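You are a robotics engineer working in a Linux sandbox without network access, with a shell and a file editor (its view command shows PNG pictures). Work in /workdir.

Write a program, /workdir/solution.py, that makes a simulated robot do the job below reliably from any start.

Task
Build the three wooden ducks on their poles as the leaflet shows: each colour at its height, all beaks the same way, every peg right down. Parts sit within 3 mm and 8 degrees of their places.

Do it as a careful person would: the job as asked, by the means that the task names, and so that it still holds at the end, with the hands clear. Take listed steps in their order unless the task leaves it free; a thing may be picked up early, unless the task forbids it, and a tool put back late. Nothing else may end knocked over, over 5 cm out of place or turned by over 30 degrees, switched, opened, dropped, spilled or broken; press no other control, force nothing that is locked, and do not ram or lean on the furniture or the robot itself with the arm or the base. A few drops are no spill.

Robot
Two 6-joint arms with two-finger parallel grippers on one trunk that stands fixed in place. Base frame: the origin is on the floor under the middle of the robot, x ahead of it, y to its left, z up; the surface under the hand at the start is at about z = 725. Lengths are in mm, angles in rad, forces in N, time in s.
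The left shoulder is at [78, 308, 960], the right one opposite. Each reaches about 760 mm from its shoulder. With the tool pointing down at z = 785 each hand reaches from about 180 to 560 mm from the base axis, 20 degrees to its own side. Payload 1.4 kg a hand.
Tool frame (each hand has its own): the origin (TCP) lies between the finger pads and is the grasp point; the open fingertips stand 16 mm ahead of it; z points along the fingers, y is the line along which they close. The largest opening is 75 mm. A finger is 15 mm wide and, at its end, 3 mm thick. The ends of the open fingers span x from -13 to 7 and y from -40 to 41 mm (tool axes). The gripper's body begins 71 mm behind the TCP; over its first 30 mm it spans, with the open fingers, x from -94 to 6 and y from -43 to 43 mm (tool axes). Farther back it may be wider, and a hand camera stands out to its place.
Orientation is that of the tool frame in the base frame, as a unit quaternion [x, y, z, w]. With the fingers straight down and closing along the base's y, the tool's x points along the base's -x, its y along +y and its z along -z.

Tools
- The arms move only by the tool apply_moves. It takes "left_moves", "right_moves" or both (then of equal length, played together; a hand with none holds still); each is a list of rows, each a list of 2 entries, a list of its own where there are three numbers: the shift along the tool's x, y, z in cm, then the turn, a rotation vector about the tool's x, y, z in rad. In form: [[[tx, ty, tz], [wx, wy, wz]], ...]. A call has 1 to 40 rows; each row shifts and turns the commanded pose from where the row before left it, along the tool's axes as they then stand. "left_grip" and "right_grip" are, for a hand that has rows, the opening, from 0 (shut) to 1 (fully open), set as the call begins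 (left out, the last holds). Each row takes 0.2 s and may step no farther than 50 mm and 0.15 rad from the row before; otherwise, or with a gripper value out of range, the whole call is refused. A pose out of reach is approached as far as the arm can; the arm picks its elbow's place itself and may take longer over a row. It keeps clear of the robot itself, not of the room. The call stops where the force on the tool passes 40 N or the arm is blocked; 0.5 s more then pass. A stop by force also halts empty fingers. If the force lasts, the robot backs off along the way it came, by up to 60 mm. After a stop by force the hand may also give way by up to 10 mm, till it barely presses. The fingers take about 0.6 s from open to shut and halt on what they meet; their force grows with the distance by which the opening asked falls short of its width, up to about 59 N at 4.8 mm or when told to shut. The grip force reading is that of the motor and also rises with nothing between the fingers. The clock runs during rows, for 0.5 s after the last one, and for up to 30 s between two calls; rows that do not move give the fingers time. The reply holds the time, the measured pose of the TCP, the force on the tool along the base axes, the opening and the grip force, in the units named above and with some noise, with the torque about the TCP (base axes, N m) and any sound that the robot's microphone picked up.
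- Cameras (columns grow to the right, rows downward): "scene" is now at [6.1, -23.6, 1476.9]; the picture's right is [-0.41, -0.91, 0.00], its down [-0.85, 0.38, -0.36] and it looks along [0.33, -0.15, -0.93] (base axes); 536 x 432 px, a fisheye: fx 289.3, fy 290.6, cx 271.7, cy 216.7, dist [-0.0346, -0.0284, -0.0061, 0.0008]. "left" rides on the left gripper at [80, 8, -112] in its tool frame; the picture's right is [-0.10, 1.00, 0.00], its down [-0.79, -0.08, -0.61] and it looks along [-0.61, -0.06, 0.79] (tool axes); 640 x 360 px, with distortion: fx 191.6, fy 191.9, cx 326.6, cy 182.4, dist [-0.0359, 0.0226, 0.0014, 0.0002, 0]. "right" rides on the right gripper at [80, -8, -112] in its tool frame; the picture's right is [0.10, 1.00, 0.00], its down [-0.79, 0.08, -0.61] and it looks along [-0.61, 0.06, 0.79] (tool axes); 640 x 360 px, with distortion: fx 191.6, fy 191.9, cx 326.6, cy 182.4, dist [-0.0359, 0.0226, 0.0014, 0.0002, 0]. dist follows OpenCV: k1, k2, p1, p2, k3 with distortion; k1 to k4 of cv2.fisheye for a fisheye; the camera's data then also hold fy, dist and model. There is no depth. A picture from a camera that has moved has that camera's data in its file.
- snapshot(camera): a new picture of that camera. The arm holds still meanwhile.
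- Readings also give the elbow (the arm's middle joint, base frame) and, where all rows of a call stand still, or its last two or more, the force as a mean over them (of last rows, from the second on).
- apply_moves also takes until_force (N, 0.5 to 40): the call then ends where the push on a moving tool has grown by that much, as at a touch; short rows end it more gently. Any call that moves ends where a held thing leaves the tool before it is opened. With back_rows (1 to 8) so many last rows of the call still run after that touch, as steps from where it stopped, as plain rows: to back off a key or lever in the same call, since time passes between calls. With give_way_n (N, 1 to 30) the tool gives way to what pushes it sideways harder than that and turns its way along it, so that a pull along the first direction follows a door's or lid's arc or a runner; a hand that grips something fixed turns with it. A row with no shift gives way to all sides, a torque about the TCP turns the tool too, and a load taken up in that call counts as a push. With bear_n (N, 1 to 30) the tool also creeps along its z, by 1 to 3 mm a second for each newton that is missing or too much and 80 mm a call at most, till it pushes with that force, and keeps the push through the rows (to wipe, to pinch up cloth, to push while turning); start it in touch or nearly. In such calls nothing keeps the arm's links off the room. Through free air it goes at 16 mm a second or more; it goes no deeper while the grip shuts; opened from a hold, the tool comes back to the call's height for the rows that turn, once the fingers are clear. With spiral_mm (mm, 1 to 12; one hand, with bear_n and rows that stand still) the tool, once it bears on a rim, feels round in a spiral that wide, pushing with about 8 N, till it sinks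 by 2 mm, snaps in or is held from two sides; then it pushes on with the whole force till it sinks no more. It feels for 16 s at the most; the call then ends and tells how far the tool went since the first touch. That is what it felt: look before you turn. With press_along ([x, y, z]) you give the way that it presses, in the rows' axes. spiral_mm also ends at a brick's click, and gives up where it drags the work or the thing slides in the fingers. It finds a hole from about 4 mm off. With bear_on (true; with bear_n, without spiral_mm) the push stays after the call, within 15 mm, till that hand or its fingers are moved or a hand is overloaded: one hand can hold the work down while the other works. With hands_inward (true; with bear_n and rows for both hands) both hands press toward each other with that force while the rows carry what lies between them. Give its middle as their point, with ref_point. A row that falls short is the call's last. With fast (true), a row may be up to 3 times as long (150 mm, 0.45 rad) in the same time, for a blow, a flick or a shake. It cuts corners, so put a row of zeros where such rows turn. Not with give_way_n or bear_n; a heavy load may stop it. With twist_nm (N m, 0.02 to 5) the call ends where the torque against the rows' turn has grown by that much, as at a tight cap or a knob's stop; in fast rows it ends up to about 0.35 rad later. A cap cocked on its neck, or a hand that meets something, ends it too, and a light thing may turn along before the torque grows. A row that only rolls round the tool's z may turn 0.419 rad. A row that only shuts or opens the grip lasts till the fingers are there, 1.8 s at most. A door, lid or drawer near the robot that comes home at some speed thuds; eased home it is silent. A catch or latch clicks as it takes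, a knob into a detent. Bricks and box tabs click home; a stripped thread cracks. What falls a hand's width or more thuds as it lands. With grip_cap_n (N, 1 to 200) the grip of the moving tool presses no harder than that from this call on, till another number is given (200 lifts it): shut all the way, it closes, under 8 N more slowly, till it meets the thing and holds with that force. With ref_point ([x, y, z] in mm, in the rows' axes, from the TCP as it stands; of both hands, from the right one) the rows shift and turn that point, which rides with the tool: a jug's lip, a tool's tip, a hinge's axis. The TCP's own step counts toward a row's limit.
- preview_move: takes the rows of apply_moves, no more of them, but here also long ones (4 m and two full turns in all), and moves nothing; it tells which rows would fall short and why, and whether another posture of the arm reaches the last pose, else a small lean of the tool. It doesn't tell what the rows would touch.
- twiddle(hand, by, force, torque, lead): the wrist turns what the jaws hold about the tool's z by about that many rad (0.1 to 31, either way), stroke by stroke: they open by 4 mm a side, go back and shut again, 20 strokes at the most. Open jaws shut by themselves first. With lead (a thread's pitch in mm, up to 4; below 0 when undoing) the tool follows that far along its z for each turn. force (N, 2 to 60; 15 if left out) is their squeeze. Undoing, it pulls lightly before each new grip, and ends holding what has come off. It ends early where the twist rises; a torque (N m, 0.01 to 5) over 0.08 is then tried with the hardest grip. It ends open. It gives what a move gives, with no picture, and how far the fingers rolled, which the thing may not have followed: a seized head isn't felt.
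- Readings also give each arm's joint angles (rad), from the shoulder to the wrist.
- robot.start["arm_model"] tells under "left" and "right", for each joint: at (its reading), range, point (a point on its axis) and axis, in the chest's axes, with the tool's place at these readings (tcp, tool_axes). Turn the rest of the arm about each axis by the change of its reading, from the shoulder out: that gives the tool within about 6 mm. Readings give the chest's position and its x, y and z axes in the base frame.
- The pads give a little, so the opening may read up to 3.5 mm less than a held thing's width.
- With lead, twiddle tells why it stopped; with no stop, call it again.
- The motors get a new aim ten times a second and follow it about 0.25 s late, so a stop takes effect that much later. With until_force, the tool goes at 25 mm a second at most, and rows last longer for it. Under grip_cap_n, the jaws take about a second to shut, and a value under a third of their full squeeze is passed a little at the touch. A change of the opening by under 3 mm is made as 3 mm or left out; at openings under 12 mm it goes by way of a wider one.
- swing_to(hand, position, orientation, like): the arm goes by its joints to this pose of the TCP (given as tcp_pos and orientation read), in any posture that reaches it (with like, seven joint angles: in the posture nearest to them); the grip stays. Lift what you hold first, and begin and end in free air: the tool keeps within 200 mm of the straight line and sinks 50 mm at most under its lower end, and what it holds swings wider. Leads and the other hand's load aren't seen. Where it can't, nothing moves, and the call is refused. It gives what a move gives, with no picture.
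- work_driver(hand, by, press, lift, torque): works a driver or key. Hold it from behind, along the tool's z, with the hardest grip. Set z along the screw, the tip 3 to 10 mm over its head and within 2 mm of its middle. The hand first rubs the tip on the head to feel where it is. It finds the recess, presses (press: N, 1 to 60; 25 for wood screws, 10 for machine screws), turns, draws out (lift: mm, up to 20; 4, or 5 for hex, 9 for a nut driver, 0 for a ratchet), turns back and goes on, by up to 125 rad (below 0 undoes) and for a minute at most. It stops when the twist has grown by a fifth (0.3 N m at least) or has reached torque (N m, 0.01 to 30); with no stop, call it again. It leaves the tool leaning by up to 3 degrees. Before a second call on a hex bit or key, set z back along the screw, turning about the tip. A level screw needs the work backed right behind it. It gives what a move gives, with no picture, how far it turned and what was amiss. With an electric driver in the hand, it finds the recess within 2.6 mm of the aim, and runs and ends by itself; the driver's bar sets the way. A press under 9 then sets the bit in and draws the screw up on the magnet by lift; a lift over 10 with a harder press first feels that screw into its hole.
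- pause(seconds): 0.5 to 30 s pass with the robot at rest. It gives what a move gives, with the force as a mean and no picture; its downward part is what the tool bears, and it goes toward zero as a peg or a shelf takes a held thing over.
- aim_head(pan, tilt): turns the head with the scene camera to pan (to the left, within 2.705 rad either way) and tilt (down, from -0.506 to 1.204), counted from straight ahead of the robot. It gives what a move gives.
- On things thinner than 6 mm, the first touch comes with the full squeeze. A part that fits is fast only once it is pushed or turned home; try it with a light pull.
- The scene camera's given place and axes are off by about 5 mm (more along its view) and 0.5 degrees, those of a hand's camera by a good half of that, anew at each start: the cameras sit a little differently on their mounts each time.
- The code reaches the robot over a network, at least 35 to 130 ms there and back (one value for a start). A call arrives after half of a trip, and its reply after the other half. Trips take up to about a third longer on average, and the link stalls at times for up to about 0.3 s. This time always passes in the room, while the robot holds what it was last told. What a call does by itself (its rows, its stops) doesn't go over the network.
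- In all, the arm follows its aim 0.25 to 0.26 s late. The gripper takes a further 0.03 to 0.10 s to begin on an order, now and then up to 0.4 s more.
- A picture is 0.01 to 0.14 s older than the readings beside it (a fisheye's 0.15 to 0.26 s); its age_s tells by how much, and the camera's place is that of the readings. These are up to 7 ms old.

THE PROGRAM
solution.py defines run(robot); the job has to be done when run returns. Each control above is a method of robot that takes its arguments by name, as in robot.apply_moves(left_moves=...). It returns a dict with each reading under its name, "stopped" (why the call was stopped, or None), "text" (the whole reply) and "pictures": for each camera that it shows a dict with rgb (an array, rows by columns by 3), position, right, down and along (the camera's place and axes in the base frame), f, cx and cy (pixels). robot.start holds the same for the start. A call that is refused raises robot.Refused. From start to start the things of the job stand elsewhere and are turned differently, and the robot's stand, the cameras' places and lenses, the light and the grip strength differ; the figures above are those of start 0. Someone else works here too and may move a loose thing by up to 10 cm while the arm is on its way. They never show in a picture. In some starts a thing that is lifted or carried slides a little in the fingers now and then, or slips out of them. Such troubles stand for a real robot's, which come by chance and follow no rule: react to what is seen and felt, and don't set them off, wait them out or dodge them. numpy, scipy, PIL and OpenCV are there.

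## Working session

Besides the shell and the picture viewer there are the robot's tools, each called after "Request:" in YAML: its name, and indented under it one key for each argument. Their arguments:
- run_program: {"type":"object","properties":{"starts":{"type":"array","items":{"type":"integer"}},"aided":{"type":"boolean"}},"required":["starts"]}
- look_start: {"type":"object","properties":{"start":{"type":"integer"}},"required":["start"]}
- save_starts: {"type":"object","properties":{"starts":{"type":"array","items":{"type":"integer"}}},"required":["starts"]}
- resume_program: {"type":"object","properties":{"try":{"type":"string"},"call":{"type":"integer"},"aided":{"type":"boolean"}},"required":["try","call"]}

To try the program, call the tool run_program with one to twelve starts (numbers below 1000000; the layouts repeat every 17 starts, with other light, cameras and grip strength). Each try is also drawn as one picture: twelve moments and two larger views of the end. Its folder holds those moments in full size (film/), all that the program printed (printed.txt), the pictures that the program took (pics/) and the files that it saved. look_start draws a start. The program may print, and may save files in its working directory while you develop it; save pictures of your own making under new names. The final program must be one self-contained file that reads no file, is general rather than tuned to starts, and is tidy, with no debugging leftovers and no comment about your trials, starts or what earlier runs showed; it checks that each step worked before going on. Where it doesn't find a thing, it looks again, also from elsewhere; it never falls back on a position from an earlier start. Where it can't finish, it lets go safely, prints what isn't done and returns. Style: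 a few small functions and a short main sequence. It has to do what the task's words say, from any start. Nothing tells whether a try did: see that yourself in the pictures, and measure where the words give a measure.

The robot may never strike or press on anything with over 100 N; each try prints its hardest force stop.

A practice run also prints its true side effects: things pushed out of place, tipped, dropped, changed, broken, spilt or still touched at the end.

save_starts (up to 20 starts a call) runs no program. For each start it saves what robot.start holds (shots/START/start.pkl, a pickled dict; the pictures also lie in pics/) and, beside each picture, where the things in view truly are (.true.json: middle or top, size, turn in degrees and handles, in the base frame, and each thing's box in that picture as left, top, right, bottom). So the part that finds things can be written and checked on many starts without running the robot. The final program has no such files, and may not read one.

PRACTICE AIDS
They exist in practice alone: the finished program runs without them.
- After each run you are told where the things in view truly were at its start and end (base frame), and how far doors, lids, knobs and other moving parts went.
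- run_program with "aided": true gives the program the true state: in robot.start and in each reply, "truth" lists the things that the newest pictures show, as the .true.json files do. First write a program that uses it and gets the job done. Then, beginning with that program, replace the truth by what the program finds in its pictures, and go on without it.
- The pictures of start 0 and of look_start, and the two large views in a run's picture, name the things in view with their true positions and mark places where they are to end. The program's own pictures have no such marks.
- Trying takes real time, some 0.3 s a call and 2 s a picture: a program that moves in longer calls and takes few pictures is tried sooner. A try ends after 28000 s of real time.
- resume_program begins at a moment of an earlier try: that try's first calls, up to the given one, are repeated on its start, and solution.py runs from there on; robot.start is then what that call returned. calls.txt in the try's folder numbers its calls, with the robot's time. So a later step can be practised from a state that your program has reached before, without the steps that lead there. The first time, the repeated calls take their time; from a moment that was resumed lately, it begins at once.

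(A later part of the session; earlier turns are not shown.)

```bash
cd /workdir && cat src/c_view.py src/d_map.py
```

```text
# ---------------------------------------------------------------- pictures

def ramp(value, low, high):
    return np.clip((value - low) / (high - low), 0, 1)


class View:
    """A picture with its lens; pose is where the camera is believed to stand, and hands what of the robot it shows."""

    def __init__(self, picture, camera=None, hands=()):
        self.camera, self.hands = camera, list(hands)
        self.image = cv2.GaussianBlur(np.asarray(picture["rgb"], np.float32), (0, 0), 0.6)
        self.pose = shift(picture["position"])
        self.pose[:3, :3] = Rotation.from_matrix(np.array([picture[k] for k in ("right", "down", "along")]).T).as_matrix()
        self.focal, self.middle = np.array([picture["f"], picture["fy"]]), np.array([picture["cx"], picture["cy"]])
        self.dist, self.fisheye = np.array(picture["dist"], float), picture["model"] == "fisheye"
        red, green, blue = np.moveaxis(cv2.GaussianBlur(self.image, (0, 0), 0.6), -1, 0)
        self.green = np.clip(np.minimum(green - red, 1.5 * (green - blue)) / (green + red + 15), -0.12, 0.06)

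    def edge_maps(self):
        """For each of eight directions, how much more edge runs that way near a pixel than all round it."""
        down, right = np.gradient(self.image, axis=(0, 1))
        normals = [(-np.sin(a), np.cos(a)) for a in np.arange(8) * np.pi / 8]
        slopes = np.array([np.linalg.norm(right * np.float32(x) + down * np.float32(y), axis=2) for x, y in normals])
        steepest, maps = slopes.max(0), []
        for slope, (x, y) in zip(slopes, normals):
            beside = [cv2.warpAffine(slope, np.array([[1, 0, k * x], [0, 1, k * y]]), slope.shape[::-1]) for k in (-1, 1)]
            ridge = np.sqrt(ramp(slope, 1.5, 14)) * (slope >= np.maximum(*beside)) * (slope > 0.94 * steepest)
            near = cv2.GaussianBlur(cv2.dilate(ridge.astype(np.float32), np.ones((3, 3))), (0, 0), 0.7)
            maps.append(near - 0.7 * cv2.blur(near, (21, 21)))
        return np.array(maps, np.float32)

    def project(self, points, pose=np.eye(4)):
        """The pixels of points that are given in a pose's frame; those behind the camera fall outside."""
        p, k = apply(inverse(self.pose) @ pose, points), self.dist
        x, y = (p[..., i] / np.maximum(p[..., 2], 1e-3) for i in (0, 1))
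        r2 = x * x + y * y + 1e-12
        if self.fisheye:
            t = np.arctan(np.sqrt(r2))
            gain = t * (1 + t ** 2 * (k[0] + t ** 2 * (k[1] + t ** 2 * (k[2] + t ** 2 * k[3])))) / np.sqrt(r2)
            return np.stack([x * gain, y * gain], -1) * self.focal + self.middle
        r2 = np.minimum(r2, 20)
        gain = 1 + r2 * (k[0] + r2 * (k[1] + r2 * k[4])) + 2 * k[2] * y + 2 * k[3] * x
        return np.stack([x * gain + k[3] * r2, y * gain + k[2] * r2], -1) * self.focal + self.middle

    def shows(self, pixels, border=3):
        return ((pixels > border) & (pixels < np.array(self.image.shape[1::-1]) - 1 - border)).all(-1)

    @staticmethod
    def sample(image, pixels):
        flat = np.clip(pixels, -10, 1000).astype(np.float32).reshape(-1, 2)
        grid = np.pad(flat, ((0, 1024 - len(flat) % 1024), (0, 0))).reshape(-1, 1024, 2)
        values = cv2.remap(image, grid, None, cv2.INTER_LINEAR, borderMode=cv2.BORDER_REPLICATE)
        return values.reshape(grid.size // 2, -1)[:len(flat)].reshape(pixels.shape[:-1] + image.shape[2:])

    def clear(self, points, blockers):
        """Which points of the room lie in the picture and behind none of the (shape, pose, margin) blockers."""
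        clear = self.shows(self.project(points))
        for shape, pose, margin in blockers:
            if clear.any():
                into = inverse(pose)
                clear[clear] = ~shape.hides(apply(into, points[clear]), apply(into, self.pose[:3, 3]), margin)
        return clear

    def find_edges(self, pixels, normals, reach):
        """How far along each normal the likeliest edge lies, and how distinct it is (0 to 1)."""
        steps = np.arange(-np.ceil(2 * reach.max()) - 2, np.ceil(2 * reach.max()) + 2.1) / 2
        line = pixels[:, None] + steps[:, None] * normals[:, None]
        beside = 0.8 * normals[:, None, ::-1] * (-1, 1)
        profile = sum(self.sample(self.image, line + k * beside) for k in (-1, 0, 1)) / 3
        slope, steps = np.linalg.norm(profile[:, 2:] - profile[:, :-2], axis=2), steps[2:-2]
        before, here, after = slope[:, :-2], slope[:, 1:-1], slope[:, 2:]
        near = (abs(steps) <= reach[:, None] + 0.25) * np.exp(-(steps / reach[:, None]) ** 2)
        merit = ((here >= after) & (here > before)) * np.sqrt(here) * near
        best = np.arange(len(pixels)), merit.argmax(1)
        a, b, c = before[best], here[best], after[best]
        offset = steps[best[1]] + np.clip((a - c) / np.minimum(a - 2 * b + c, -1e-6), -1, 1) / 4
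        return offset, (merit[best] > 0) * ramp(b, 2.5, 12.5)

    def find_felt_edges(self, pixels, normals, reach, inward):
        """The same for edges that have the felt on one side; inward is 1 where it lies against the normal."""
        steps = np.arange(-np.ceil(reach.max()) - 3, np.ceil(reach.max()) + 3.1)
        green = self.sample(self.green, pixels[:, None] + inward * steps[:, None] * normals[:, None])
        fall = ramp(np.minimum(green[:, :-6], green[:, 1:-5]), -0.015, 0.015) * (green[:, 2:-4] - green[:, 4:-2])
        best = (fall * np.exp(-0.5 * (steps[3:-3] / reach[:, None]) ** 2)).argmax(1)
        return inward * steps[3:-3][best], ramp(fall[np.arange(len(best)), best], 0.02, 0.06)


class Outline:
    """The edges of a shape that a view should show, matched with those that it does show."""

    def __init__(self, view, shape, pose, blockers, pegs_only=False):
        self.view, self.shape, self.eye = view, shape, apply(inverse(pose), view.pose[:3, 3])
        index, point, rim = shape.edges_seen(self.eye)
        clear = view.clear(apply(pose, shape.point[index]), blockers)
        if pegs_only:
            clear &= abs(point[:, 2] - shape.centre[2]) > np.ptp(shape.pieces[0][:, 2]) / 2 + 0.3
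        self.index, self.point, self.rim = index[clear], point[clear], rim[clear]

    def match(self, pose, doubt, by_felt=False):
        """Seeks each edge as far off as the doubt (the covariance of the pose's step) lets it lie."""
        shape, index = self.shape, self.index
        along = shape.along[index]
        probes = [0 * X, X, Y, Z, along, shape.n1[index] + shape.n2[index]]
        pixels, *moves = self.view.project(np.array([self.point + 0.01 * p for p in probes]), pose)
        *by_axis, tangent, outward = [(m - pixels) * 100 for m in moves]
        normals = unit(tangent[:, ::-1] * (-1, 1))
        normals *= np.where((normals * outward).sum(1) < 0, -1, 1)[:, None]
        self.normals, pull = normals, np.array([(m * normals).sum(1) for m in by_axis]).T
        self.rows = np.c_[pull, np.cross(self.point, pull)]
        self.reach = np.clip(1.3 + 2.5 * np.sqrt(abs((self.rows @ doubt) * self.rows).sum(1)), 0, 30)
        self.length = np.minimum(np.linalg.norm(tangent, axis=1) / 1.5, 1)
        if by_felt:
            self.offset, found = self.view.find_felt_edges(pixels, normals, self.reach + 2, 1 if shape is FELT else -1)
            self.found = found * self.rim
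        else:
            self.offset, self.found = self.view.find_edges(pixels, normals, self.reach)

    def score(self):
        """The share of the edges that the picture shows in their places; each direction counts alike, the outline most."""
        weight = self.length * np.where(self.rim, 1, 0.3)
        shown = weight * self.found * ramp(abs(self.offset), 1.1, 0.6)
        share = shown.sum() / (weight.sum() + 2)
        have, whole = (np.linalg.det((self.normals.T * w) @ self.normals + 2 * k * np.eye(2)) for w, k in ((shown, share), (weight, 1)))
        return np.sqrt(abs(have) / whole)

    def equations(self, step, depth_bias):
        """Six equations of unit noise for the pose's step, with outliers and the picture's biases left out."""
        noise = 0.35 + 0.25 * (self.reach - 1.3)
        miss = self.offset - self.rows @ step
        weight = self.found * self.length / (1 + (miss / (1.2 * noise)) ** 2) ** 2 / noise ** 2
        table = np.c_[self.rows, self.offset, self.rows, self.rim, self.rows[:, :3] @ (self.eye - self.shape.centre)]
        normal = table.T @ (table * weight[:, None])
        bias = np.r_[[0.12] * 3, [0.12 / self.shape.radius + 0.0005] * 3, 0.25, depth_bias + 1e-4]
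        normal = normal[:7, :7] - normal[:7, 7:] @ np.linalg.solve(normal[7:, 7:] + np.diag(bias ** -2), normal[7:, :7])
        root = np.linalg.cholesky(normal[:6, :6] + 1e-5 * np.eye(6))
        return root.T, np.linalg.solve(root, normal[:6, 6])

# ---------------------------------------------------------------- what is known about the room

class Thing:
    """A rigid thing whose pose is given in the frame of its parent: the room, an arm or another thing.

    blur: how far beyond its shape it may hide other things; misses: how often in a row it was not seen in its place."""

    def __init__(self, name, shape, pose=None, parent=None, blur=-0.05):
        self.name, self.shape, self.pose, self.parent, self.blur = name, shape, pose, parent, blur
        self.slot, self.misses = None, 0

    def correct(self, step):
        self.pose = self.pose @ step_pose(step)

    def locate(self, size):
        """Its pose in the room, and how that follows from the filter's state."""
        pose, follows = self.parent.locate(size) if self.parent else (np.eye(4), np.zeros((6, size)))
        pose = pose @ self.pose
        if self.slot:
            follows[:, self.slot] += adjoint(pose)
        return pose, follows

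    def depth_bias(self, camera):
        """The share by which its size in a picture may mislead about its distance."""
        return 0.0

    def where(self):
        return self.parent.where() @ self.pose if self.parent else self.pose

    def middle(self):
        return apply(self.where(), self.shape.centre)


class Belief:
    """A Kalman filter over the poses of the things and the errors of the arms and their cameras."""

    def __init__(self):
        self.cov, self.members = np.zeros((0, 0)), []

    def reset(self, member, spread, frame=np.eye(4)):
        """Enters a member, or forgets what ties it to the others."""
        if member.slot is None:
            member.slot = slice(len(self.cov), len(self.cov) + len(spread))
            self.cov = block_diag(self.cov, np.eye(len(spread)))
            self.members.append(member)
        self.cov[member.slot], self.cov[:, member.slot] = 0, 0
        self.loosen(member, spread, frame)

    def loosen(self, member, spread, frame=np.eye(4)):
        """Adds doubt; that of a thing may be given in another frame, by its pose in the thing's own."""
        root = np.diag(spread) if len(spread) > 6 else adjoint(frame) * spread
        self.cov[member.slot, member.slot] += root @ root.T

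    def fade(self, index, keep, spread):
        """Lets passing errors lose their memory."""
        self.cov[index] *= keep
        self.cov[:, index] *= keep
        self.cov[index, index] += (1 - keep ** 2) * spread ** 2

    def correct(self, change):
        for member in self.members:
            if member.pose is not None:
                member.correct(change[member.slot])

    def seen_from(self, camera, thing):
        """A thing's pose, and how its step as seen from a camera follows from the state."""
        pose, follows = thing.locate(len(self.cov))
        return pose, adjoint(inverse(pose)) @ (follows - camera.locate(len(self.cov))[1])

    def hang(self, thing, parent):
        """Gives a thing another parent, keeping what is known."""
        pose, link = self.seen_from(parent, thing)
        thing.pose, thing.parent = inverse(parent.where()) @ pose, parent
        self.cov[thing.slot] = link @ self.cov
        self.cov[:, thing.slot] = self.cov @ link.T

    def spin(self, thing, twin):
        """Gives a rod's frame a turn that leaves its shaft in its place."""
        thing.pose, link = thing.pose @ twin, adjoint(inverse(twin))
        self.cov[thing.slot] = link @ self.cov[thing.slot]
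        self.cov[:, thing.slot] = self.cov[:, thing.slot] @ link.T

    def copy(self):
        """The state as it is now, for restore."""
        return self.cov.copy(), [dict(vars(member)) for member in self.members]

    def restore(self, state):
        self.cov = state[0].copy()
        for member, values in zip(self.members, state[1]):
            vars(member).update(values)

    def absorb(self, views, things, solids, by_felt=False):
        """Fits the state to the edges in pictures, which the solids may hide; gives the things' outlines."""
        total, outlines, refused = np.zeros(len(self.cov)), {}, set()
        for stage, share in enumerate((1, 0.4, 0.15, 0.05, 0.01, 0, 0, 0)):
            for view in views:
                view.pose = view.camera.where()
            if stage in (0, 2, 5):
                blockers = {t: (t.shape, t.where(), t.blur) for t in solids}
                outlines = {(v, t): Outline(v, t.shape, t.where(), v.hands + [blockers[s] for s in solids if s is not t])
                            for v in views for t in things}
            links = {(v, t): self.seen_from(v.camera, t) for (v, t), o in outlines.items() if len(o.index) > 8}
            for key, (pose, link) in links.items():
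                outlines[key].match(pose, share * link @ self.cov @ link.T, by_felt)
                if stage >= 5 and not by_felt and outlines[key].score() < 0.4:
                    refused.add(key)
            used = [(outlines[v, t], link, t.depth_bias(v.camera)) for (v, t), (_, link) in links.items() if (v, t) not in refused]
            change = np.zeros(len(total))
            for _ in range(3):
                parts = [(*outline.equations(link @ change, bias), link) for outline, link, bias in used]
                rows = np.vstack([a @ link for a, _, link in parts] + [0 * total])
                gain = np.linalg.solve(rows @ self.cov @ rows.T + np.eye(len(rows)), rows @ self.cov).T
                change = gain @ (np.concatenate([b for _, b, _ in parts] + [[0]]) + rows @ total) - total
            self.correct(change)
            total += change
        for view in views:
            view.pose = view.camera.where()
        self.cov -= (0.97 if by_felt else 1) * gain @ rows @ self.cov
        self.cov = (self.cov + self.cov.T) / 2
        return {thing: [outlines[v, t] for v, t in links if t is thing] for thing in things}


def agreement(outlines):
    """How well pictures show a thing's edges in their places (0 to 1); nan where they show too little of it."""
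    weights = [np.sqrt(o.length.sum()) * (o.length.sum() > 15) for o in outlines]
    return np.average([o.score() for o in outlines], weights=weights) if any(weights) else np.nan
```

```bash
cd /workdir && cat src/e_arm.py src/f_room.py
```

```text
# ---------------------------------------------------------------- the arms

JOINT_PLAY = np.array([2.5, 2, 2, 3, 3, 3]) / 1000
JOINT_DRAG = np.array([4.5, 12.5, 8, 5, 9, 8]) / 1000
JOINT_STIFFNESS = np.array([80, 80, 80, 10, 10, 10]) * 1000


class Mishap(Exception):
    """A step did not go as it should."""


class NoWay(Mishap):
    """No way was found, and nothing has moved."""


class Arm:
    """An arm with its gripper and camera. errors: joint zeros, passing joint errors and the shoulder's step."""

    def __init__(self, robot, belief, name, side):
        self.robot, self.belief, self.name, self.side = robot, belief, name, side
        self.errors, self.slot, self.joints = np.zeros(18), None, None
        self.aim_known, self.sag, self.sway, self.hold = False, np.zeros(6), None, 0
        self.fingers = [Thing("finger", FINGERS[s], parent=self, blur=1) for s in (-1, 1)]
        self.palm = Thing("palm", PALM, np.eye(4), self, blur=1)
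        belief.reset(self, np.r_[[0.04] * 6, JOINT_PLAY, [8] * 3, [0.015] * 3])
        self.read(robot.start)
        self.aim = self.joints
        self.parking = solve_joints(side, shift(220, 480 * side, 1000) @ leaning(0.5 * side, 0))[0]
        self.camera = Thing("camera", None, inverse(self.pose) @ View(robot.start["pictures"][name]).pose, self)
        belief.reset(self.camera, [2.2, 2.2, 4, 0.005, 0.005, 0.005])

    def read(self, reply):
        self.pose = shift(reply[self.name + "_tcp_pos"])
        self.pose[:3, :3] = Rotation.from_quat(reply[self.name + "_orientation"]).as_matrix()
        self.width, self.force = reply[self.name + "_width"], np.array(reply[self.name + "_ft_force"])
        for finger, side in zip(self.fingers, (-1, 1)):
            finger.pose = shift(0, side * self.width / 2, 0)
        before, self.joints = self.joints, solve_joints(self.side, self.pose)[0]
        if before is not None:
            keep = 0.97 * np.exp(-2 * np.linalg.norm(self.joints - before))
            self.errors[6:12] *= keep
            for j in range(6):
                self.belief.fade(self.slot.start + 6 + j, keep, JOINT_PLAY[j])

    def correct(self, change):
        self.errors = self.errors + change

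    def mounting(self):
        return shift(shoulder(self.side)) @ step_pose(self.errors[12:]) @ shift(-shoulder(self.side))

    def true_joints(self):
        return self.joints + self.errors[:6] + self.errors[6:12]

    def where(self):
        """The tool's true pose."""
        return self.mounting() @ tool_pose(self.side, self.true_joints())

    def locate(self, size):
        by_joint = adjoint(self.mounting()) @ joint_jacobian(self.side, self.true_joints())
        follows = np.zeros((6, size))
        follows[:, self.slot] = np.c_[by_joint, by_joint, adjoint(shift(shoulder(self.side)))]
        return self.where(), follows

    def joints_for(self, pose):
        """The joint readings at which the tool truly has a pose, and the room left to the nearest limit."""
        q, room = solve_joints(self.side, inverse(self.mounting()) @ pose)
        q = q - self.errors[:6] - self.errors[6:12]
        return q, np.minimum(room, np.minimum(q - JOINT_LOW, JOINT_HIGH - q).min(-1))

    def swing(self, joints):
        """Goes through free air to joint angles and so makes the robot's aim known."""
        pose = tool_pose(self.side, joints)
        self.read(self.robot.swing_to(hand=self.name, position=pose[:3, 3].tolist(),
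                                      orientation=Rotation.from_matrix(pose[:3, :3]).as_quat().tolist()))
        self.aim, self.aim_known = joints, True

    def play(self, path, opening=None, **options):
        """Sends the aim through joint angles, in as many rows as that takes."""
        aims = [self.aim]
        for joints in path:
            joints = np.clip(joints, JOINT_LOW + 0.005, JOINT_HIGH - 0.005)
            for count in itertools.count(1):
                leg = np.linspace(aims[-1], joints, count + 1)
                poses = tool_pose(self.side, leg)
                steps = np.array([step_between(a, b) for a, b in zip(poses, poses[1:])]).reshape(-1, 2, 3)
                if (np.linalg.norm(steps, axis=2) < (30, 0.13)).all():
                    break
            aims += list(leg[1:])
        poses = tool_pose(self.side, aims)
        rows = [(step_between(a, b).reshape(2, 3) * [[0.1], [1]]).tolist() for a, b in zip(poses, poses[1:])]
        if opening is not None:
            options[self.name + "_grip"] = float(np.clip(opening / 75, 0, 1))
        for first in range(0, len(rows), 40):
            reply = self.robot.apply_moves(**{self.name + "_moves": rows[first:first + 40]}, **options)
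            self.read(reply)
            if reply["stopped"] or "out of reach" in reply["text"] or abs(self.joints - aims[first:][:41][-1]).max() > 0.15:
                self.aim, self.aim_known = self.joints, False
                raise Mishap(f"the {self.name} arm did not get there: {reply['stopped'] or 'it fell short'}")
        self.aim = aims[-1]

    def glide(self, pose, pace=6.0):
        """Goes straight to a true pose, pace mm a row, to within a few mm."""
        start = self.where()
        step = step_between(start, pose)
        count = int(np.ceil(max(np.linalg.norm(step[:3]), 150 * np.linalg.norm(step[3:]), 1) / pace))
        path = self.joints_for(np.array([start @ step_pose(step * k / count) for k in range(count + 1)]))[0]
        lead = self.sag + JOINT_DRAG * np.clip((path[-1] - path[0]) / 0.004, -1, 1)
        self.play(list(path[1:] + lead) + [path[-1] + lead])

    def run_up(self, pose, back):
        """The change of the joints that shifts the tool from a pose by a vector."""
        return np.subtract(*self.joints_for(np.array([shift(back) @ pose, pose]))[0])

    def stroke(self, pose, run_up, learn=1.0):
        """Comes to a true pose with a run-up, alike each time, so that friction and weight always hold back
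        the same angles; the aim is led by what they held back before."""
        goal = self.joints_for(pose)[0]
        if self.sway is None:
            self.sway = np.where(run_up > 0, 1, -1)
        end = goal + self.sag - self.sway * JOINT_DRAG
        self.play([end + run_up] * 2 + [end + 1.6 * run_up + 0.02 * self.sway] * 2 + [end + run_up] * 2
                  + [end + run_up * share for share in (0.8, 0.6, 0.4, 0.25, 0.1, 0, 0)])
        self.sag = np.clip(self.sag + learn * (goal - self.joints), -0.04, 0.04)

    def give(self, point):
        """The lead of the soft joints by which a point of the hand presses straight down with 1 N, and how far
        that lead moves the point in free air."""
        jacobian = joint_jacobian(self.side, self.true_joints())
        at_point = jacobian[:3] + np.cross(jacobian[3:].T, point).T
        lead = -at_point[2] / JOINT_STIFFNESS
        return lead, at_point @ lead

    def lean_on(self, lead):
        """Slowly adds a lead to the aim; the joints that needn't turn stay stuck where they are."""
        self.play(self.aim + np.minimum(np.arange(1, 7) / 5, 1)[:, None] * lead)

    def stir(self, pose, lead, radius, turns=1):
        """Aims at a true pose with a lead and circles round it, which frees what friction holds."""
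        share = np.linspace(0, 1, 8 * turns + 4)[1:, None]
        angle = (2 * turns + 0.75) * np.pi * share
        circles = radius * ramp(share, -0.1, 0.25) * ramp(share, 1, 0.85) * (np.cos(angle) * X + np.sin(angle) * Y)
        path = self.joints_for(shift(circles) @ pose)[0]
        drag = JOINT_DRAG * np.clip(np.gradient(path, axis=0) / 0.002, -1, 1) * (share < 1)
        rest = ramp(share, 0.5, 0) * (self.aim - path[-1] - self.sag - lead)
        self.play(path + self.sag + lead + drag + rest)

    def grip(self, opening, **options):
        self.play([self.aim] * 3, opening, **options)

    def photograph(self):
        return View(self.robot.snapshot(camera=self.name)["pictures"][self.name], self.camera)

# ---------------------------------------------------------------- keeping clear

def hand_balls(side, opening):
    """Balls (x, y, z, radius) that cover the gripper and its camera, in the tool's frame."""
    heights, backs, thicknesses = np.array([(-z, xs[0], ys[1]) for z, xs, ys in FINGER_SECTIONS] + [(62, -90, 24)]).T
    balls = []
    for z in (14, 10, 5, -1, -8, -16, -25, -35, -46, -58):
        back, r = np.interp(-z, heights, backs), np.interp(-z, heights, thicknesses) / 2
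        for x in np.linspace(back + r, 6.5 - r, 2 + int((6.5 - back) / (2.5 * r + 5))):
            balls += [(x, s * (opening / 2 + r), z, 1.15 * r) for s in (-1, 1)]
    balls += [(x, y, -76, 17) for x in (-80, -56, -32, -8) for y in (-30, -10, 10, 30)]
    balls += [(-44, 0, z, 35) for z in (-110, -140, -166)]
    return np.array(balls + [(x, 0, -125, 11) for x in (0, 18, 36, 54)] + [(83, 8 * side, -116, 21)])


def shape_balls(shape, pose):
    """Balls that cover a long shape, in the frame that its pose is given in."""
    size = shape.high - shape.low
    reach = np.eye(3)[size.argmax()] * (size.max() - size.min()) / 2
    middles = apply(pose, np.linspace(shape.centre - reach, shape.centre + reach, 2 + int(size.max() / 12)))
    return np.c_[middles, np.full(len(middles), np.median(size) / 2 + 1)]


def robot_balls(arm, joints, carried):
    """The middles (for each posture) and radii of balls that cover an arm with the balls that its tool carries."""
    frames = [arm.mounting() @ f for f in link_frames(arm.side, joints + arm.errors[:6])]
    elbow, knuckle, wrist = (frames[k][..., None, :3, 3] for k in (2, 3, 4))
    links = [elbow + (knuckle - elbow) * k / 5 for k in range(6)] + [(knuckle + wrist) / 2]
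    return np.concatenate([apply(frames[-1], carried[:, :3])] + links, -2), np.r_[carried[:, 3], [42] * len(links)]


class Obstacles:
    """The table with the board, boxes round the things on them, and the balls that cover the other arm."""

    def __init__(self, board, things, balls=None):
        self.balls = balls
        self.board, *self.boxes = [(inverse(pose), p.min(0), p.max(0), apply(pose, box(*zip(p.min(0), p.max(0)))))
                                   for pose, shape in [(board, BOARD)] + [(t.where(), t.shape) for t in things]
                                   for p in shape.pieces]

    def gaps(self, middles, radii, enough=30):
        """For each set of balls, its narrowest gap to the ground and that to the things."""
        size, flat = middles.shape[:-1], middles.reshape(-1, 3)
        radii = np.broadcast_to(radii, size).reshape(-1)
        lows, highs = flat - (radii + enough)[:, None], flat + (radii + enough)[:, None]
        ground, things = np.minimum(flat[:, 2] - TABLE_Z - radii, enough), np.full(len(flat), float(enough))
        for gaps, (into, low, high, corners) in [(ground, self.board)] + [(things, b) for b in self.boxes]:
            near = np.flatnonzero(lows[:, 2] < corners[:, 2].max())
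            near = near[((lows[near] < corners.max(0)) & (highs[near] > corners.min(0))).all(1)]
            local = apply(into, flat[near])
            outside = np.maximum(np.maximum(low - local, local - high), 0)
            gaps[near] = np.minimum(gaps[near], np.linalg.norm(outside, axis=1) - radii[near])
        if self.balls is not None:
            others, sizes = self.balls
            near = np.flatnonzero(((lows < others.max(0) + sizes.max()) & (highs > others.min(0) - sizes.max())).all(1))
            things[near] = np.minimum(things[near], (cdist(flat[near], others) - sizes).min(1) - radii[near])
        return ground.reshape(size).min(-1), things.reshape(size).min(-1)
```

```bash
cd /workdir && cat src/g_plan.py src/h_find.py
```

```text
# ---------------------------------------------------------------- how parts are gripped and passed on

def degrees(*limits):
    return np.radians(np.arange(*limits))


def grips(centre, closing, down, angles, depth, width, cost=0.0):
    """Tool poses in a part's frame, either way round, whose fingertips reach depth beyond a centre."""
    rows = []
    for angle, way in itertools.product(angles, (1, -1)):
        along = turn(closing, angle)[:3, :3] @ down
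        pose = shift(centre + (depth - FINGERTIP) * along)
        pose[:3, :3] = np.c_[np.cross(way * closing, along), way * closing, along]
        rows.append((pose, width, cost))
    return rows


class Kind:
    """A sort of part, with its frame in its lower joint.

    peg: how deep that joint is; socket: where the next part sits on it; rests: how it may be laid down;
    skews: how far it may be rolled as it is gripped or laid down; twins: the turns that change nothing."""

    def __init__(self, shape, peg, socket, grip_rows, rests, skews=(0.0,), twins=(np.eye(4),)):
        self.shape, self.peg, self.socket, self.rests = shape, peg, shift(socket), np.array(rests)
        self.skews, self.twins, self.round = np.array(skews), np.array(twins), len(twins) > 1
        self.grips, self.widths, self.costs = (np.array(column) for column in zip(*grip_rows))
        yaws = turn(Z, degrees(0, 180 if self.round else 360, 7.5))
        self.lies = [yaws[:12:4], yaws @ ON_LEFT] if self.round else [yaws @ rest for rest in (UPRIGHT, ON_LEFT, ON_RIGHT)]

    def skewed(self, poses):
        """The poses, each rolled about the part's long axis by each of the skews."""
        return poses[:, None] @ shift(self.shape.centre) @ turn(X, self.skews) @ shift(-self.shape.centre)

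    def lowered(self, poses, level):
        """The poses, moved up or down till the part's lowest corner is at a level."""
        return shift((level - apply(poses, self.shape.corners)[..., 2].min(-1))[..., None] * Z) @ poses


def rod_kind(diameter, length, peg, heights):
    """A rod is best gripped low, from the side, and so that its top stays clear of the palm."""
    top = length - 2 * peg
    flips, rows = (np.eye(4), shift(0, 0, top) @ turn(X, np.pi)), []
    for height, lean, depth in itertools.product(heights, np.radians((-50, -35, 15, 25, 35, 45, 55, 65, 75)), (7, 1.5)):
        grip = shift(0, 0, height) @ leaning(0, lean) @ shift(0, 0, depth - FINGERTIP)
        if PALM.distance(apply(inverse(grip), (top + peg) * Z)) > 12:
            cost = min(abs(lean - 0.8), 1) + (7 - depth) / 20 + (height - heights[0]) / 40
            rows += [(flip @ yaw @ grip, diameter, cost) for flip in flips for yaw in turn(Z, degrees(0, 360, 15))]
    twins = [flip @ quarter for flip in flips for quarter in turn(Z, degrees(0, 360, 90))]
    return Kind(rod_shape(diameter, length, peg), peg, top * Z, rows, ON_LEFT @ turn(Z, degrees(0, 360, 15)), twins=twins)


UPRIGHT, ON_LEFT, ON_RIGHT = turn(X, (0, -np.pi / 2, np.pi / 2))
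BODY_GRIPS = ([row for x, z, cost in ((0, 12, 0), (0, 15, 0.1), (0, 18.5, 0.4), (-16, 12, 0.3), (18, 12, 0.3))
               for row in grips(np.array([x, 0, z]), Y, -Z, degrees(-50, 51, 10), 6, 21.8, cost)]
              + [row for way in (Y, -Y) for row in grips(np.array([21, 0, 11.65]), Z, way, degrees(-40, 41, 10), 2, 23.3)])
HEAD_GRIPS = (grips(np.array([0, 0, 10.5]), Y, -Z, degrees(-50, 51, 10), 5, 17.8)
              + grips(np.array([0, 0, 15]), Y, -Z, degrees(-50, 51, 10), 3.5, 17.8, 0.5)
              + grips(np.array([8.1, 0, 9]), X, -Z, degrees(-130, 131, 10), 4, 44.2, 0.2))
KINDS = {"body": Kind(BODY, POLE_PEG, NECK_HOLE, BODY_GRIPS, [UPRIGHT, ON_LEFT, ON_RIGHT], degrees(-30, 31, 15)),
         "head": Kind(HEAD, NECK_PEG, 0 * Z, HEAD_GRIPS, [UPRIGHT], degrees(-30, 31, 15)),
         "neck": rod_kind(14, 56, NECK_PEG, [21]),
         "short pole": rod_kind(16, 94, POLE_PEG, [54]),
         "middle pole": rod_kind(16, 124, POLE_PEG, [56, 84]),
         "long pole": rod_kind(16, 154, POLE_PEG, [68, 90, 114])}
PICK_MARGIN, SKEW_MARGIN, RELEASE_MARGIN = 18.0, 30.0, 12.0
APPROACH, LIFT = 50.0, 38.0
CAMERA_SIGHT = np.array([-0.55, 0, 0.835])


def backed_off(tools, distance):
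    """Tool poses drawn back from a grip and upward, along the fingers' planes."""
    closing = tools[..., :3, 1]
    return shift(distance * unit(Z - closing * closing[..., 2:] - tools[..., :3, 2])) @ tools


def tool_costs(arm, tools, openings, obstacles):
    """How awkward it is to have the tool at poses, to back off and to rise from them; inf where it can't."""
    table = np.c_[tools.reshape(-1, 16), np.broadcast_to(openings, tools.shape[:-2]).reshape(-1)]
    _, first, back = np.unique(table.round(3) @ np.sqrt(np.arange(2, 19)), return_index=True, return_inverse=True)
    shape, tools, openings = tools.shape[:-2], table[first, :16].reshape(-1, 4, 4), table[first, 16]
    costs = np.full(len(tools), np.inf)
    for opening in np.unique(openings):
        index, balls = np.flatnonzero(openings == opening), hand_balls(arm.side, opening)
        index = index[(tools[index, 2, None, :3] @ balls[:, :3].T)[:, 0].min(1) + tools[index, 2, 3] > TABLE_Z]
        worst = np.zeros(len(index))
        for move in (lambda t: t, lambda t: backed_off(t, APPROACH), lambda t: shift(0, 0, LIFT) @ t):
            if len(index):
                joints, room = arm.joints_for(move(tools[index]))
                index, worst, joints, room = (a[room > 0.04] for a in (index, worst, joints, room))
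            if len(index):
                ground, gap = obstacles.gaps(*robot_balls(arm, joints, balls))
                worst = np.maximum(worst, 1.5 * ramp(room, 0.3, 0.04) ** 2 + 2 * ramp(gap, 22, 3) ** 2 + ramp(ground, 2, 0))
                index, worst = (a[(gap > 3) & (ground > 0)] for a in (index, worst))
        costs[index] = worst
    return costs[back].reshape(shape)


class Plan:
    """The ways by which a part of a kind can reach its seat: straight, or laid down and gripped anew on the way.

    stops are poses to which a held part may be taken, and values what is left to do from each."""

    def __init__(self, arms, kind, seat, obstacles):
        self.arms, self.kind, self.obstacles = arms, kind, obstacles
        self.stops = shift(0, 0, kind.peg / 2) @ seat @ kind.twins
        self.values, self.rests = np.zeros(len(kind.twins)), [None] * len(kind.twins)
        self.held = {arm: self.stop_costs(arm, kind.grips, kind.widths).min(0) + kind.costs for arm in arms}

    def stop_costs(self, arm, grip_poses, widths, first=0):
        """What is left to do, for each stop from the first on and each grip, if the held part is taken there."""
        tools, seats = self.stops[first:, None] @ grip_poses, max(len(self.kind.twins) - first, 0)
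        costs, sight = tool_costs(arm, tools, widths + 6, self.obstacles), tools[:seats, :, :3, :3] @ CAMERA_SIGHT
        costs[:seats] += 0.7 * sight[..., 1] ** 2 + sight[..., 2] ** 2
        return costs + self.values[first:, None]

    def pick_costs(self, arm, poses, obstacles, skews):
        """What is left to do, for each pose of a lying part, skew and grip."""
        kind, useful = self.kind, np.isfinite(self.held[arm])
        tools = kind.skewed(poses)[:, skews, None] @ kind.grips[useful]
        skew = abs(kind.skews[skews, None])
        costs = np.full(tools.shape[:2] + useful.shape, np.inf)
        costs[..., useful] = (tool_costs(arm, tools, kind.widths[useful] + PICK_MARGIN + SKEW_MARGIN * skew, obstacles)
                              + self.held[arm][useful] + 3 * skew + 2 * abs(tools[..., 2, 1]))
        return costs

    def best_pick(self, pose, obstacles):
        """The cost, arm, skew and grip of the best way to take up a part."""
        costs = np.array([self.pick_costs(arm, pose[None], obstacles, slice(None))[0] for arm in self.arms])
        arm, skew, grip = np.unravel_index(costs.argmin(), costs.shape)
        return costs.min(), self.arms[arm], skew, grip

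    def extend(self, rests):
        """Adds the best of these resting poses as stops on the way."""
        kind, first = self.kind, len(self.stops)
        values = 1.5 + np.min([self.pick_costs(arm, rests, self.obstacles, kind.skews == 0).min((1, 2))
                               for arm in self.arms], 0)
        best = [k for k in np.argsort(values)[:7000 // len(kind.grips)] if np.isfinite(values[k])]
        if best:
            self.stops = np.vstack([self.stops, *kind.lowered(kind.skewed(rests[best]), FELT_Z + 2)])
            self.values = np.r_[self.values, (values[best, None] + abs(kind.skews)).reshape(-1)]
            self.rests += [rests[k] for k in best for _ in kind.skews]
            for arm in self.arms:
                self.held[arm] = np.minimum(self.held[arm], self.stop_costs(arm, kind.grips, kind.widths, first).min(0) + kind.costs)


def free_rests(kind, board, obstacles, rng):
    """Random resting poses on the front of the felt, with room round them."""
    count = 70000 // len(kind.grips)
    places = shift(rng.uniform((-130, -380, 0), (0, 380, 0), (count, 3))) @ turn(Z, rng.uniform(-np.pi, np.pi, count))
    poses = board @ places @ kind.rests[rng.integers(len(kind.rests), size=count)] @ shift(-kind.shape.centre)
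    poses = kind.lowered(poses, FELT_Z)
    balls = shape_balls(kind.shape, np.eye(4))
    middles = apply(poses, balls[:, :3])
    inside = (abs(apply(inverse(board), middles)[..., :2]) < (125, 385)).all((1, 2))
    return poses[inside & (obstacles.gaps(middles, balls[:, 3])[1] > 18)]


def lookouts(arm, point, eye, obstacles, screens, rng, count=4000):
    """Postures, best first, from which an arm's camera sees a point from the side, across the sight of another eye."""
    bearing, pitch, distance = rng.uniform((-2.4, 0.1, 160), (2.4, 0.6, 330), (count, 3)).T
    sight = np.c_[np.cos(bearing) * np.cos(pitch), np.sin(bearing) * np.cos(pitch), -np.sin(pitch)]
    tools = leaning(bearing + rng.uniform(-0.8, 0.8, count), rng.uniform(1.05, 1.4, count) - pitch)
    tools = shift(point - sight * distance[:, None] - tools[:, :3, :3] @ arm.camera.pose[:3, 3]) @ tools
    right, down, ahead = apply(inverse(tools @ arm.camera.pose), point[None])[:, 0].T
    joints, room = arm.joints_for(tools)
    costs = 2 * (sight @ unit(point - eye)) ** 2 + distance / 150 + (right / ahead) ** 2 / 2 + pitch / 2
    usable = (room > 0.1) & (tools[:, 0, 3] > 200) & (abs(down / ahead + 0.35) < 0.25)
    for k in [k for k in np.argsort(costs) if usable[k]][:700]:
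        line = point - sight[k] * np.arange(30, distance[k], 10)[:, None]
        if screens.gaps(line, 5)[1] > 0 and is_free(arm, joints[k], obstacles):
            yield joints[k]


def is_free(arm, joints, obstacles):
    return min(obstacles.gaps(*robot_balls(arm, joints, hand_balls(arm.side, 75)))) > 25


def clarity(cameras, points):
    """How well hand cameras at these poses would show points from above, past their own fingers (0 to 1)."""
    right, down, ahead = np.moveaxis(apply(inverse(cameras), points), -1, 0)
    sight = points - cameras[..., None, :3, 3]
    distance = np.linalg.norm(sight, axis=-1)
    free = (abs(right) < 1.45 * ahead) & (down > -0.8 * ahead) & (down < np.where(abs(right) > ahead, 0.6, -0.25) * ahead)
    return free * ramp(distance + ahead, 900, 400) * ramp(-sight[..., 2] / distance, 0.3, 0.7)


def overlooks(arm, points, needs, eyes, obstacles, rng, count=5000):
    """Postures, best first, from which an arm's camera shows the points that need it most, away from earlier eyes."""
    x, y, z, yaw, lean = rng.uniform((220, -100, 830, -1.8, -0.5), (620, 560, 1020, 1.8, 0.7), (count, 5)).T
    tools = shift(np.c_[x, arm.side * y, z]) @ leaning(yaw, lean)
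    joints, room = arm.joints_for(tools)
    joints, cameras = joints[room > 0.1], tools[room > 0.1] @ arm.camera.pose
    gains = clarity(cameras, points) @ needs * ramp(cdist(cameras[:, :3, 3], [0 * X] + eyes).min(1), 0, 120)
    return (joints[k] for k in np.argsort(-gains) if is_free(arm, joints[k], obstacles))


def find_route(arm, goal, balls, obstacles, rng):
    """Postures from the arm's own to a goal, with straight legs between them that keep clear of everything."""
    ends = np.array([arm.joints, goal])
    end_balls, radii = robot_balls(arm, ends, balls)
    end_gaps = np.minimum(*obstacles.gaps(end_balls, radii))

    @functools.lru_cache(None)
    def clear(a, b):
        leg = np.linspace(nodes[a], nodes[b], 2 + int(abs(nodes[a] - nodes[b]).max() / 0.03))
        middles = robot_balls(arm, leg, balls)[0]
        away = np.linalg.norm(middles[:, None] - end_balls, axis=-1).max(-1)
        return (np.minimum(*obstacles.gaps(middles, radii)) > np.minimum(25, (end_gaps - 2 + 0.15 * np.maximum(away - 20, 0)).min(1))).all()

    nodes, near = list(ends), ([0], [1])
    for spread in (0, 0.1, 0.25, 0.1, 0.25, 0.5):
        for end, numbers in zip(ends, near):
            pose = tool_pose(arm.side, end)
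            inward = unit(unit((shoulder(arm.side) - pose[:3, 3]) * (1, 1, 0)) - 2 * pose[:3, 2] * (1, 1, 0))
            for up, back in ((40, 0), (90, 0), (150, 0), (220, 0), (20, 70), (80, 70), (160, 70), (80, 150), (200, 150), (120, -50)):
                joints, room = solve_joints(arm.side, shift(up * Z + back * inward) @ pose)
                joints = joints + rng.normal(0, spread, 6)
                if room > -0.3 and tool_pose(arm.side, joints)[0, 3] > 180:
                    numbers.append(len(nodes))
                    nodes.append(np.clip(joints, JOINT_LOW + 0.05, JOINT_HIGH - 0.05))
        routes = sorted(([0, a, b, 1] for a in near[0] for b in near[1]),
                        key=lambda r: np.linalg.norm(np.diff([nodes[k] for k in r], axis=0), axis=1).sum())
        for _, a, b, _ in routes:
            if clear(0, a) and clear(b, 1) and clear(a, b):
                return [nodes[k] for k in dict.fromkeys((0, a, b, 1))][1:]
    raise NoWay(f"the {arm.name} arm finds no clear way")

# ---------------------------------------------------------------- finding things in pictures

def find_block(view, level, shape, within=None):
    """The pose of the felt, as the green block in a picture, or of a block that covers the felt's green."""
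    grid = np.stack(np.broadcast_arrays(np.arange(150, 900, 4.0), np.arange(-750, 750, 4.0)[:, None], level), -1)
    pixels = view.project(grid)
    green = view.sample(view.green, pixels)
    mask = (ramp(green - np.percentile(green, 90), -0.05, -0.015) - 0.5) * view.shows(pixels)
    if within is not None:
        mask = -mask * (abs(apply(inverse(within), grid)[..., :2]) < FELT.high[:2] - 10).all(-1)
    half = 4.0 * np.arange(-(shape.radius // 4) - 1, shape.radius // 4 + 2)
    window, best = np.stack(np.broadcast_arrays(half, half[:, None], 0), -1), (-np.inf, None)
    for yaw in degrees(-45, 46, 3):
        inside = (shape.high[:2] - abs(apply(turn(Z, -yaw), window)[..., :2])).min(-1)
        kernel = ramp(inside, -6, 10)
        match = cv2.filter2D(mask, -1, kernel / kernel.sum(), borderType=cv2.BORDER_CONSTANT)
        if match.max() > best[0]:
            best = match.max(), shift(*grid.reshape(-1, 3)[match.argmax(), :2], FELT_Z) @ turn(Z, yaw)
    return best[1] if best[0] > -0.05 else None


TINTS = (("felt", 0, 0), ("white", 0.2, 0.09), ("wood", 0.2, -0.17), ("wood", 0.35, -0.15), ("wood", 0.48, -0.3),
         ("orange or shaded wood", 0.64, -0.58), ("yellow", 0.4, -0.72), ("red", 0.95, 0), ("blue", -0.12, 0.5))
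CELL = box(np.arange(-8.75, 10, 2.5), np.arange(-8.75, 10, 2.5), [0])


def tint_maps(view, felt, tints):
    """Where a picture has each of these tints, judged by red and blue over green as against the felt's."""
    pixels = view.project(box(range(-130, 131, 10), range(-390, 391, 10), [0]), felt)
    colours = view.sample(view.image, pixels[view.shows(pixels) & (view.sample(view.green, pixels) > 0)])
    logs = np.log(view.image + 3) - np.log((np.median(colours, 0) if len(colours) else (92, 107, 86)) + np.array(3))
    nearest = cdist((logs[..., ::2] - logs[..., 1:2]).reshape(-1, 2), [row[1:] for row in TINTS]).argmin(1)
    return [np.array([tint in row[0] for row in TINTS], np.float32)[nearest].reshape(logs.shape[:2]) for tint in tints]


def sweep(view, shape, poses, shifts, count=32):
    """How well a picture shows a shape's outline at each of the poses, moved by each of the small shifts."""
    eyes = apply(inverse(poses), view.pose[None, :3, 3])[:, 0]
    front1, front2 = (eyes @ n.T > (shape.point * n).sum(1) for n in (shape.n1, shape.n2))
    lengths = np.sqrt(abs((shape.along ** 2).sum(1) - (unit(eyes - shape.centre) @ shape.along.T) ** 2))
    lengthwise = abs(unit(shape.along)[:, (shape.high - shape.low).argmax()]) > 0.9
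    shares = np.cumsum(lengths * (front1 != front2) * np.where(lengthwise, 0.5, 1), 1)
    index = np.array([np.searchsorted(row, (np.arange(count) + 0.5) / count * row[-1]) for row in shares])
    points = apply(poses, shape.point[index])
    pixels = view.project(points)
    tangent = view.project(apply(poses, shape.point[index] + shape.along[index])) - pixels
    way = np.round(np.arctan2(tangent[..., 1], tangent[..., 0]) * 8 / np.pi).astype(np.int32) % 8
    slopes = np.stack([pixels] + [view.project(points + axis) - pixels for axis in (X, Y, Z)], -1).clip(-1e4, 1e4).astype(np.float32)
    moved = slopes.reshape(-1, 4) @ np.c_[np.ones(len(shifts)), shifts].T.astype(np.float32) + 0.5
    columns, rows = np.moveaxis(moved.astype(np.int32).reshape(len(poses), count, 2, -1), 2, 0)
    _, height, width = view.edge_maps.shape
    return view.edge_maps.take((way[..., None] * height + rows.clip(0, height - 1)) * width + columns.clip(0, width - 1)).mean(1)


def resting_places(felt, stand):
    """Frames of small patches on which a part may lie: level, or sloping from the board's edge to the table."""
    def patches(plane, xs, ys):
        return plane @ shift(box(np.arange(*xs, 20), np.arange(*ys, 20), [0]))

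    table = patches(shift(0, 0, TABLE_Z - FELT_Z), (-230, 190), (-490, 491))
    places = [patches(np.eye(4), (-140, 141), (-400, 401)), table[(abs(table[:, :2, 3]) > BOARD.high[:2] - 10).any(1)],
              patches(inverse(felt) @ stand @ shift(STAND_HEIGHT * Z), (-40, 41), (-140, 141))]
    for side, slope in itertools.product(range(4), (0.2, 0.4)):
        out, along = BOARD.high[:2] if side % 2 == 0 else BOARD.high[1::-1]
        places.append(patches(turn(Z, side * np.pi / 2) @ shift(out * X) @ turn(Y, slope), (-10, 31), (-along, along + 10)))
    return felt @ np.vstack(places)


def best_nearby(views, shape, pose, pivot, angles):
    """The pose that the pictures show best among those turned about a pivot's z and shifted across it."""
    steps = np.arange(-12, 12.1, 1.5)
    poses, shifts = pivot @ turn(Z, angles) @ inverse(pivot) @ pose, box(steps, steps, [0]) @ pivot[:3, :3].T
    scores = sum(sweep(view, shape, poses, shifts, 64) for view in views)
    scores -= 0.03 * abs(angles[:, None]) + 0.002 * np.linalg.norm(shifts, axis=1)
    best = np.unravel_index(scores.argmax(), scores.shape)
    return shift(shifts[best[1]]) @ poses[best[0]]


def peg_fit(view, shape, pose, blockers):
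    """How well a picture shows the edges of a rod's square pegs."""
    outline = Outline(view, shape, pose, blockers, pegs_only=True)
    if len(outline.index) < 3:
        return 0
    outline.match(pose, np.zeros((6, 6)))
    return outline.length @ (outline.found * np.exp(-2 * outline.offset ** 2)) / (outline.length.sum() + 10)


def distance_from(things, points):
    return np.min([t.shape.distance(apply(inverse(t.where()), points)) for t in things], 0)


class Finder:
    """Seeks a part in pictures that were taken from known places, past the things that are known."""

    def __init__(self, views, felt, things, part):
        self.views, self.things, self.kind = views, things + [Thing("board", BOARD, felt)], part.kind
        self.tints = {view: tint_maps(view, felt, part.tints) for view in views}
        self.core, self.tip = ((piece + piece.mean(0)) / 2 for piece in (part.shape.pieces[0], part.shape.pieces[-1]))

    def sights(self, points):
        """For each point, up to five views that show it well, with their weights."""
        blockers = [(t.shape, t.where(), 3) for t in self.things]
        weights = np.array([view.clear(points, blockers + view.hands) * view.shows(view.project(points), 15)
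                            * ramp(np.linalg.norm(points - view.pose[:3, 3], axis=1), 520, 200) for view in self.views])
        return [{self.views[k]: column[k] for k in np.argsort(-column)[:5] if column[k] > 0} for column in weights.T]

    def tinted(self, sights, points, which=0):
        """The share of the views in which points have the part's main tint, or that of its tip."""
        return np.average([v.sample(self.tints[v][which], v.project(points)) for v in sights], 0, list(sights.values()))

    def best_on(self, poses, shifts, sights):
        """The score of the best of these poses with one of these shifts, and that pose."""
        scores, weight = 0, 0.3
        for (view, share), least in zip(sights.items(), (0.05, 0.14, 0.17, 0.17, 0.17)):
            scores, weight = scores + share * sweep(view, self.kind.shape, poses, shifts), weight + share
            if scores.max() / weight < least:
                return 0, None
        scores *= ramp(self.tinted(sights, apply(poses, self.tip.mean(0)[None]) + shifts, 1), -0.5, 0.5) / weight
        best = np.unravel_index(scores.argmax(), scores.shape)
        return scores.max(), shift(shifts[best[1]]) @ poses[best[0]]

    def guesses(self, places):
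        """Rough poses, best first, in which the part may lie on these patches; no more than three at a spot."""
        kind, found, middles = self.kind, [], []
        for lying in kind.lies:
            poses = kind.lowered(lying @ shift(-kind.shape.centre), 0)
            spots = apply(places, apply(poses[0], kind.shape.centre)[None])[:, 0]
            for place, spot, sights, taken in zip(places, spots, self.sights(spots), distance_from(self.things, spots) < -8):
                shifts = CELL @ place[:3, :3].T
                if len(sights) > 1 and not taken and (tinted := self.tinted(sights, spot + shifts) > 0.5).any():
                    found.append(self.best_on(place @ poses, shifts[tinted], sights))
        for score, pose in sorted(found, key=lambda row: -row[0]):
            if score and sum(np.linalg.norm(apply(pose, kind.shape.centre) - m) < 25 for m in middles) < 3:
                middles.append(apply(pose, kind.shape.centre))
                yield pose

    def refine(self, pose):
        """Fits a rough pose to the pictures; gives how well they then show the part, and the pose."""
        shape, belief = self.kind.shape, Belief()
        sights, thing = self.sights(apply(pose, shape.centre[None]))[0], Thing("guess", shape, pose)
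        if len(sights) < 2:
            return 0, pose
        belief.reset(thing, [1.5, 1.5, 1.5, 0.07, 0.07, 0.07], shift(shape.centre))
        views = [copy.copy(view) for view in sights]
        for view in views:
            view.camera = Thing("camera", None, view.pose)
            belief.reset(view.camera, [0.3, 0.3, 0.3, 0.002, 0.002, 0.002])
        edges = np.nan_to_num(agreement(belief.absorb(views, [thing], self.things)[thing]))
        core, tip = (self.tinted(sights, apply(thing.pose, p), k).mean() for k, p in enumerate((self.core, self.tip)))
        return edges * ramp(core, 0.3, 0.7) * ramp(tip, -0.3, 0.3), thing.pose

    def fits_in(self, pose, things):
        """Whether the part has room at a pose."""
        points = np.vstack([self.core, self.tip, np.linspace(self.core.min(0), self.core.max(0), 9)])
        solid = (abs(points[:, :2]).max(1) > PEG_WIDTH / 2 + 1) | (points[:, 2] > self.kind.peg + 1)
        return distance_from(self.things + things, apply(pose, points[solid])).min() > 0.5
```

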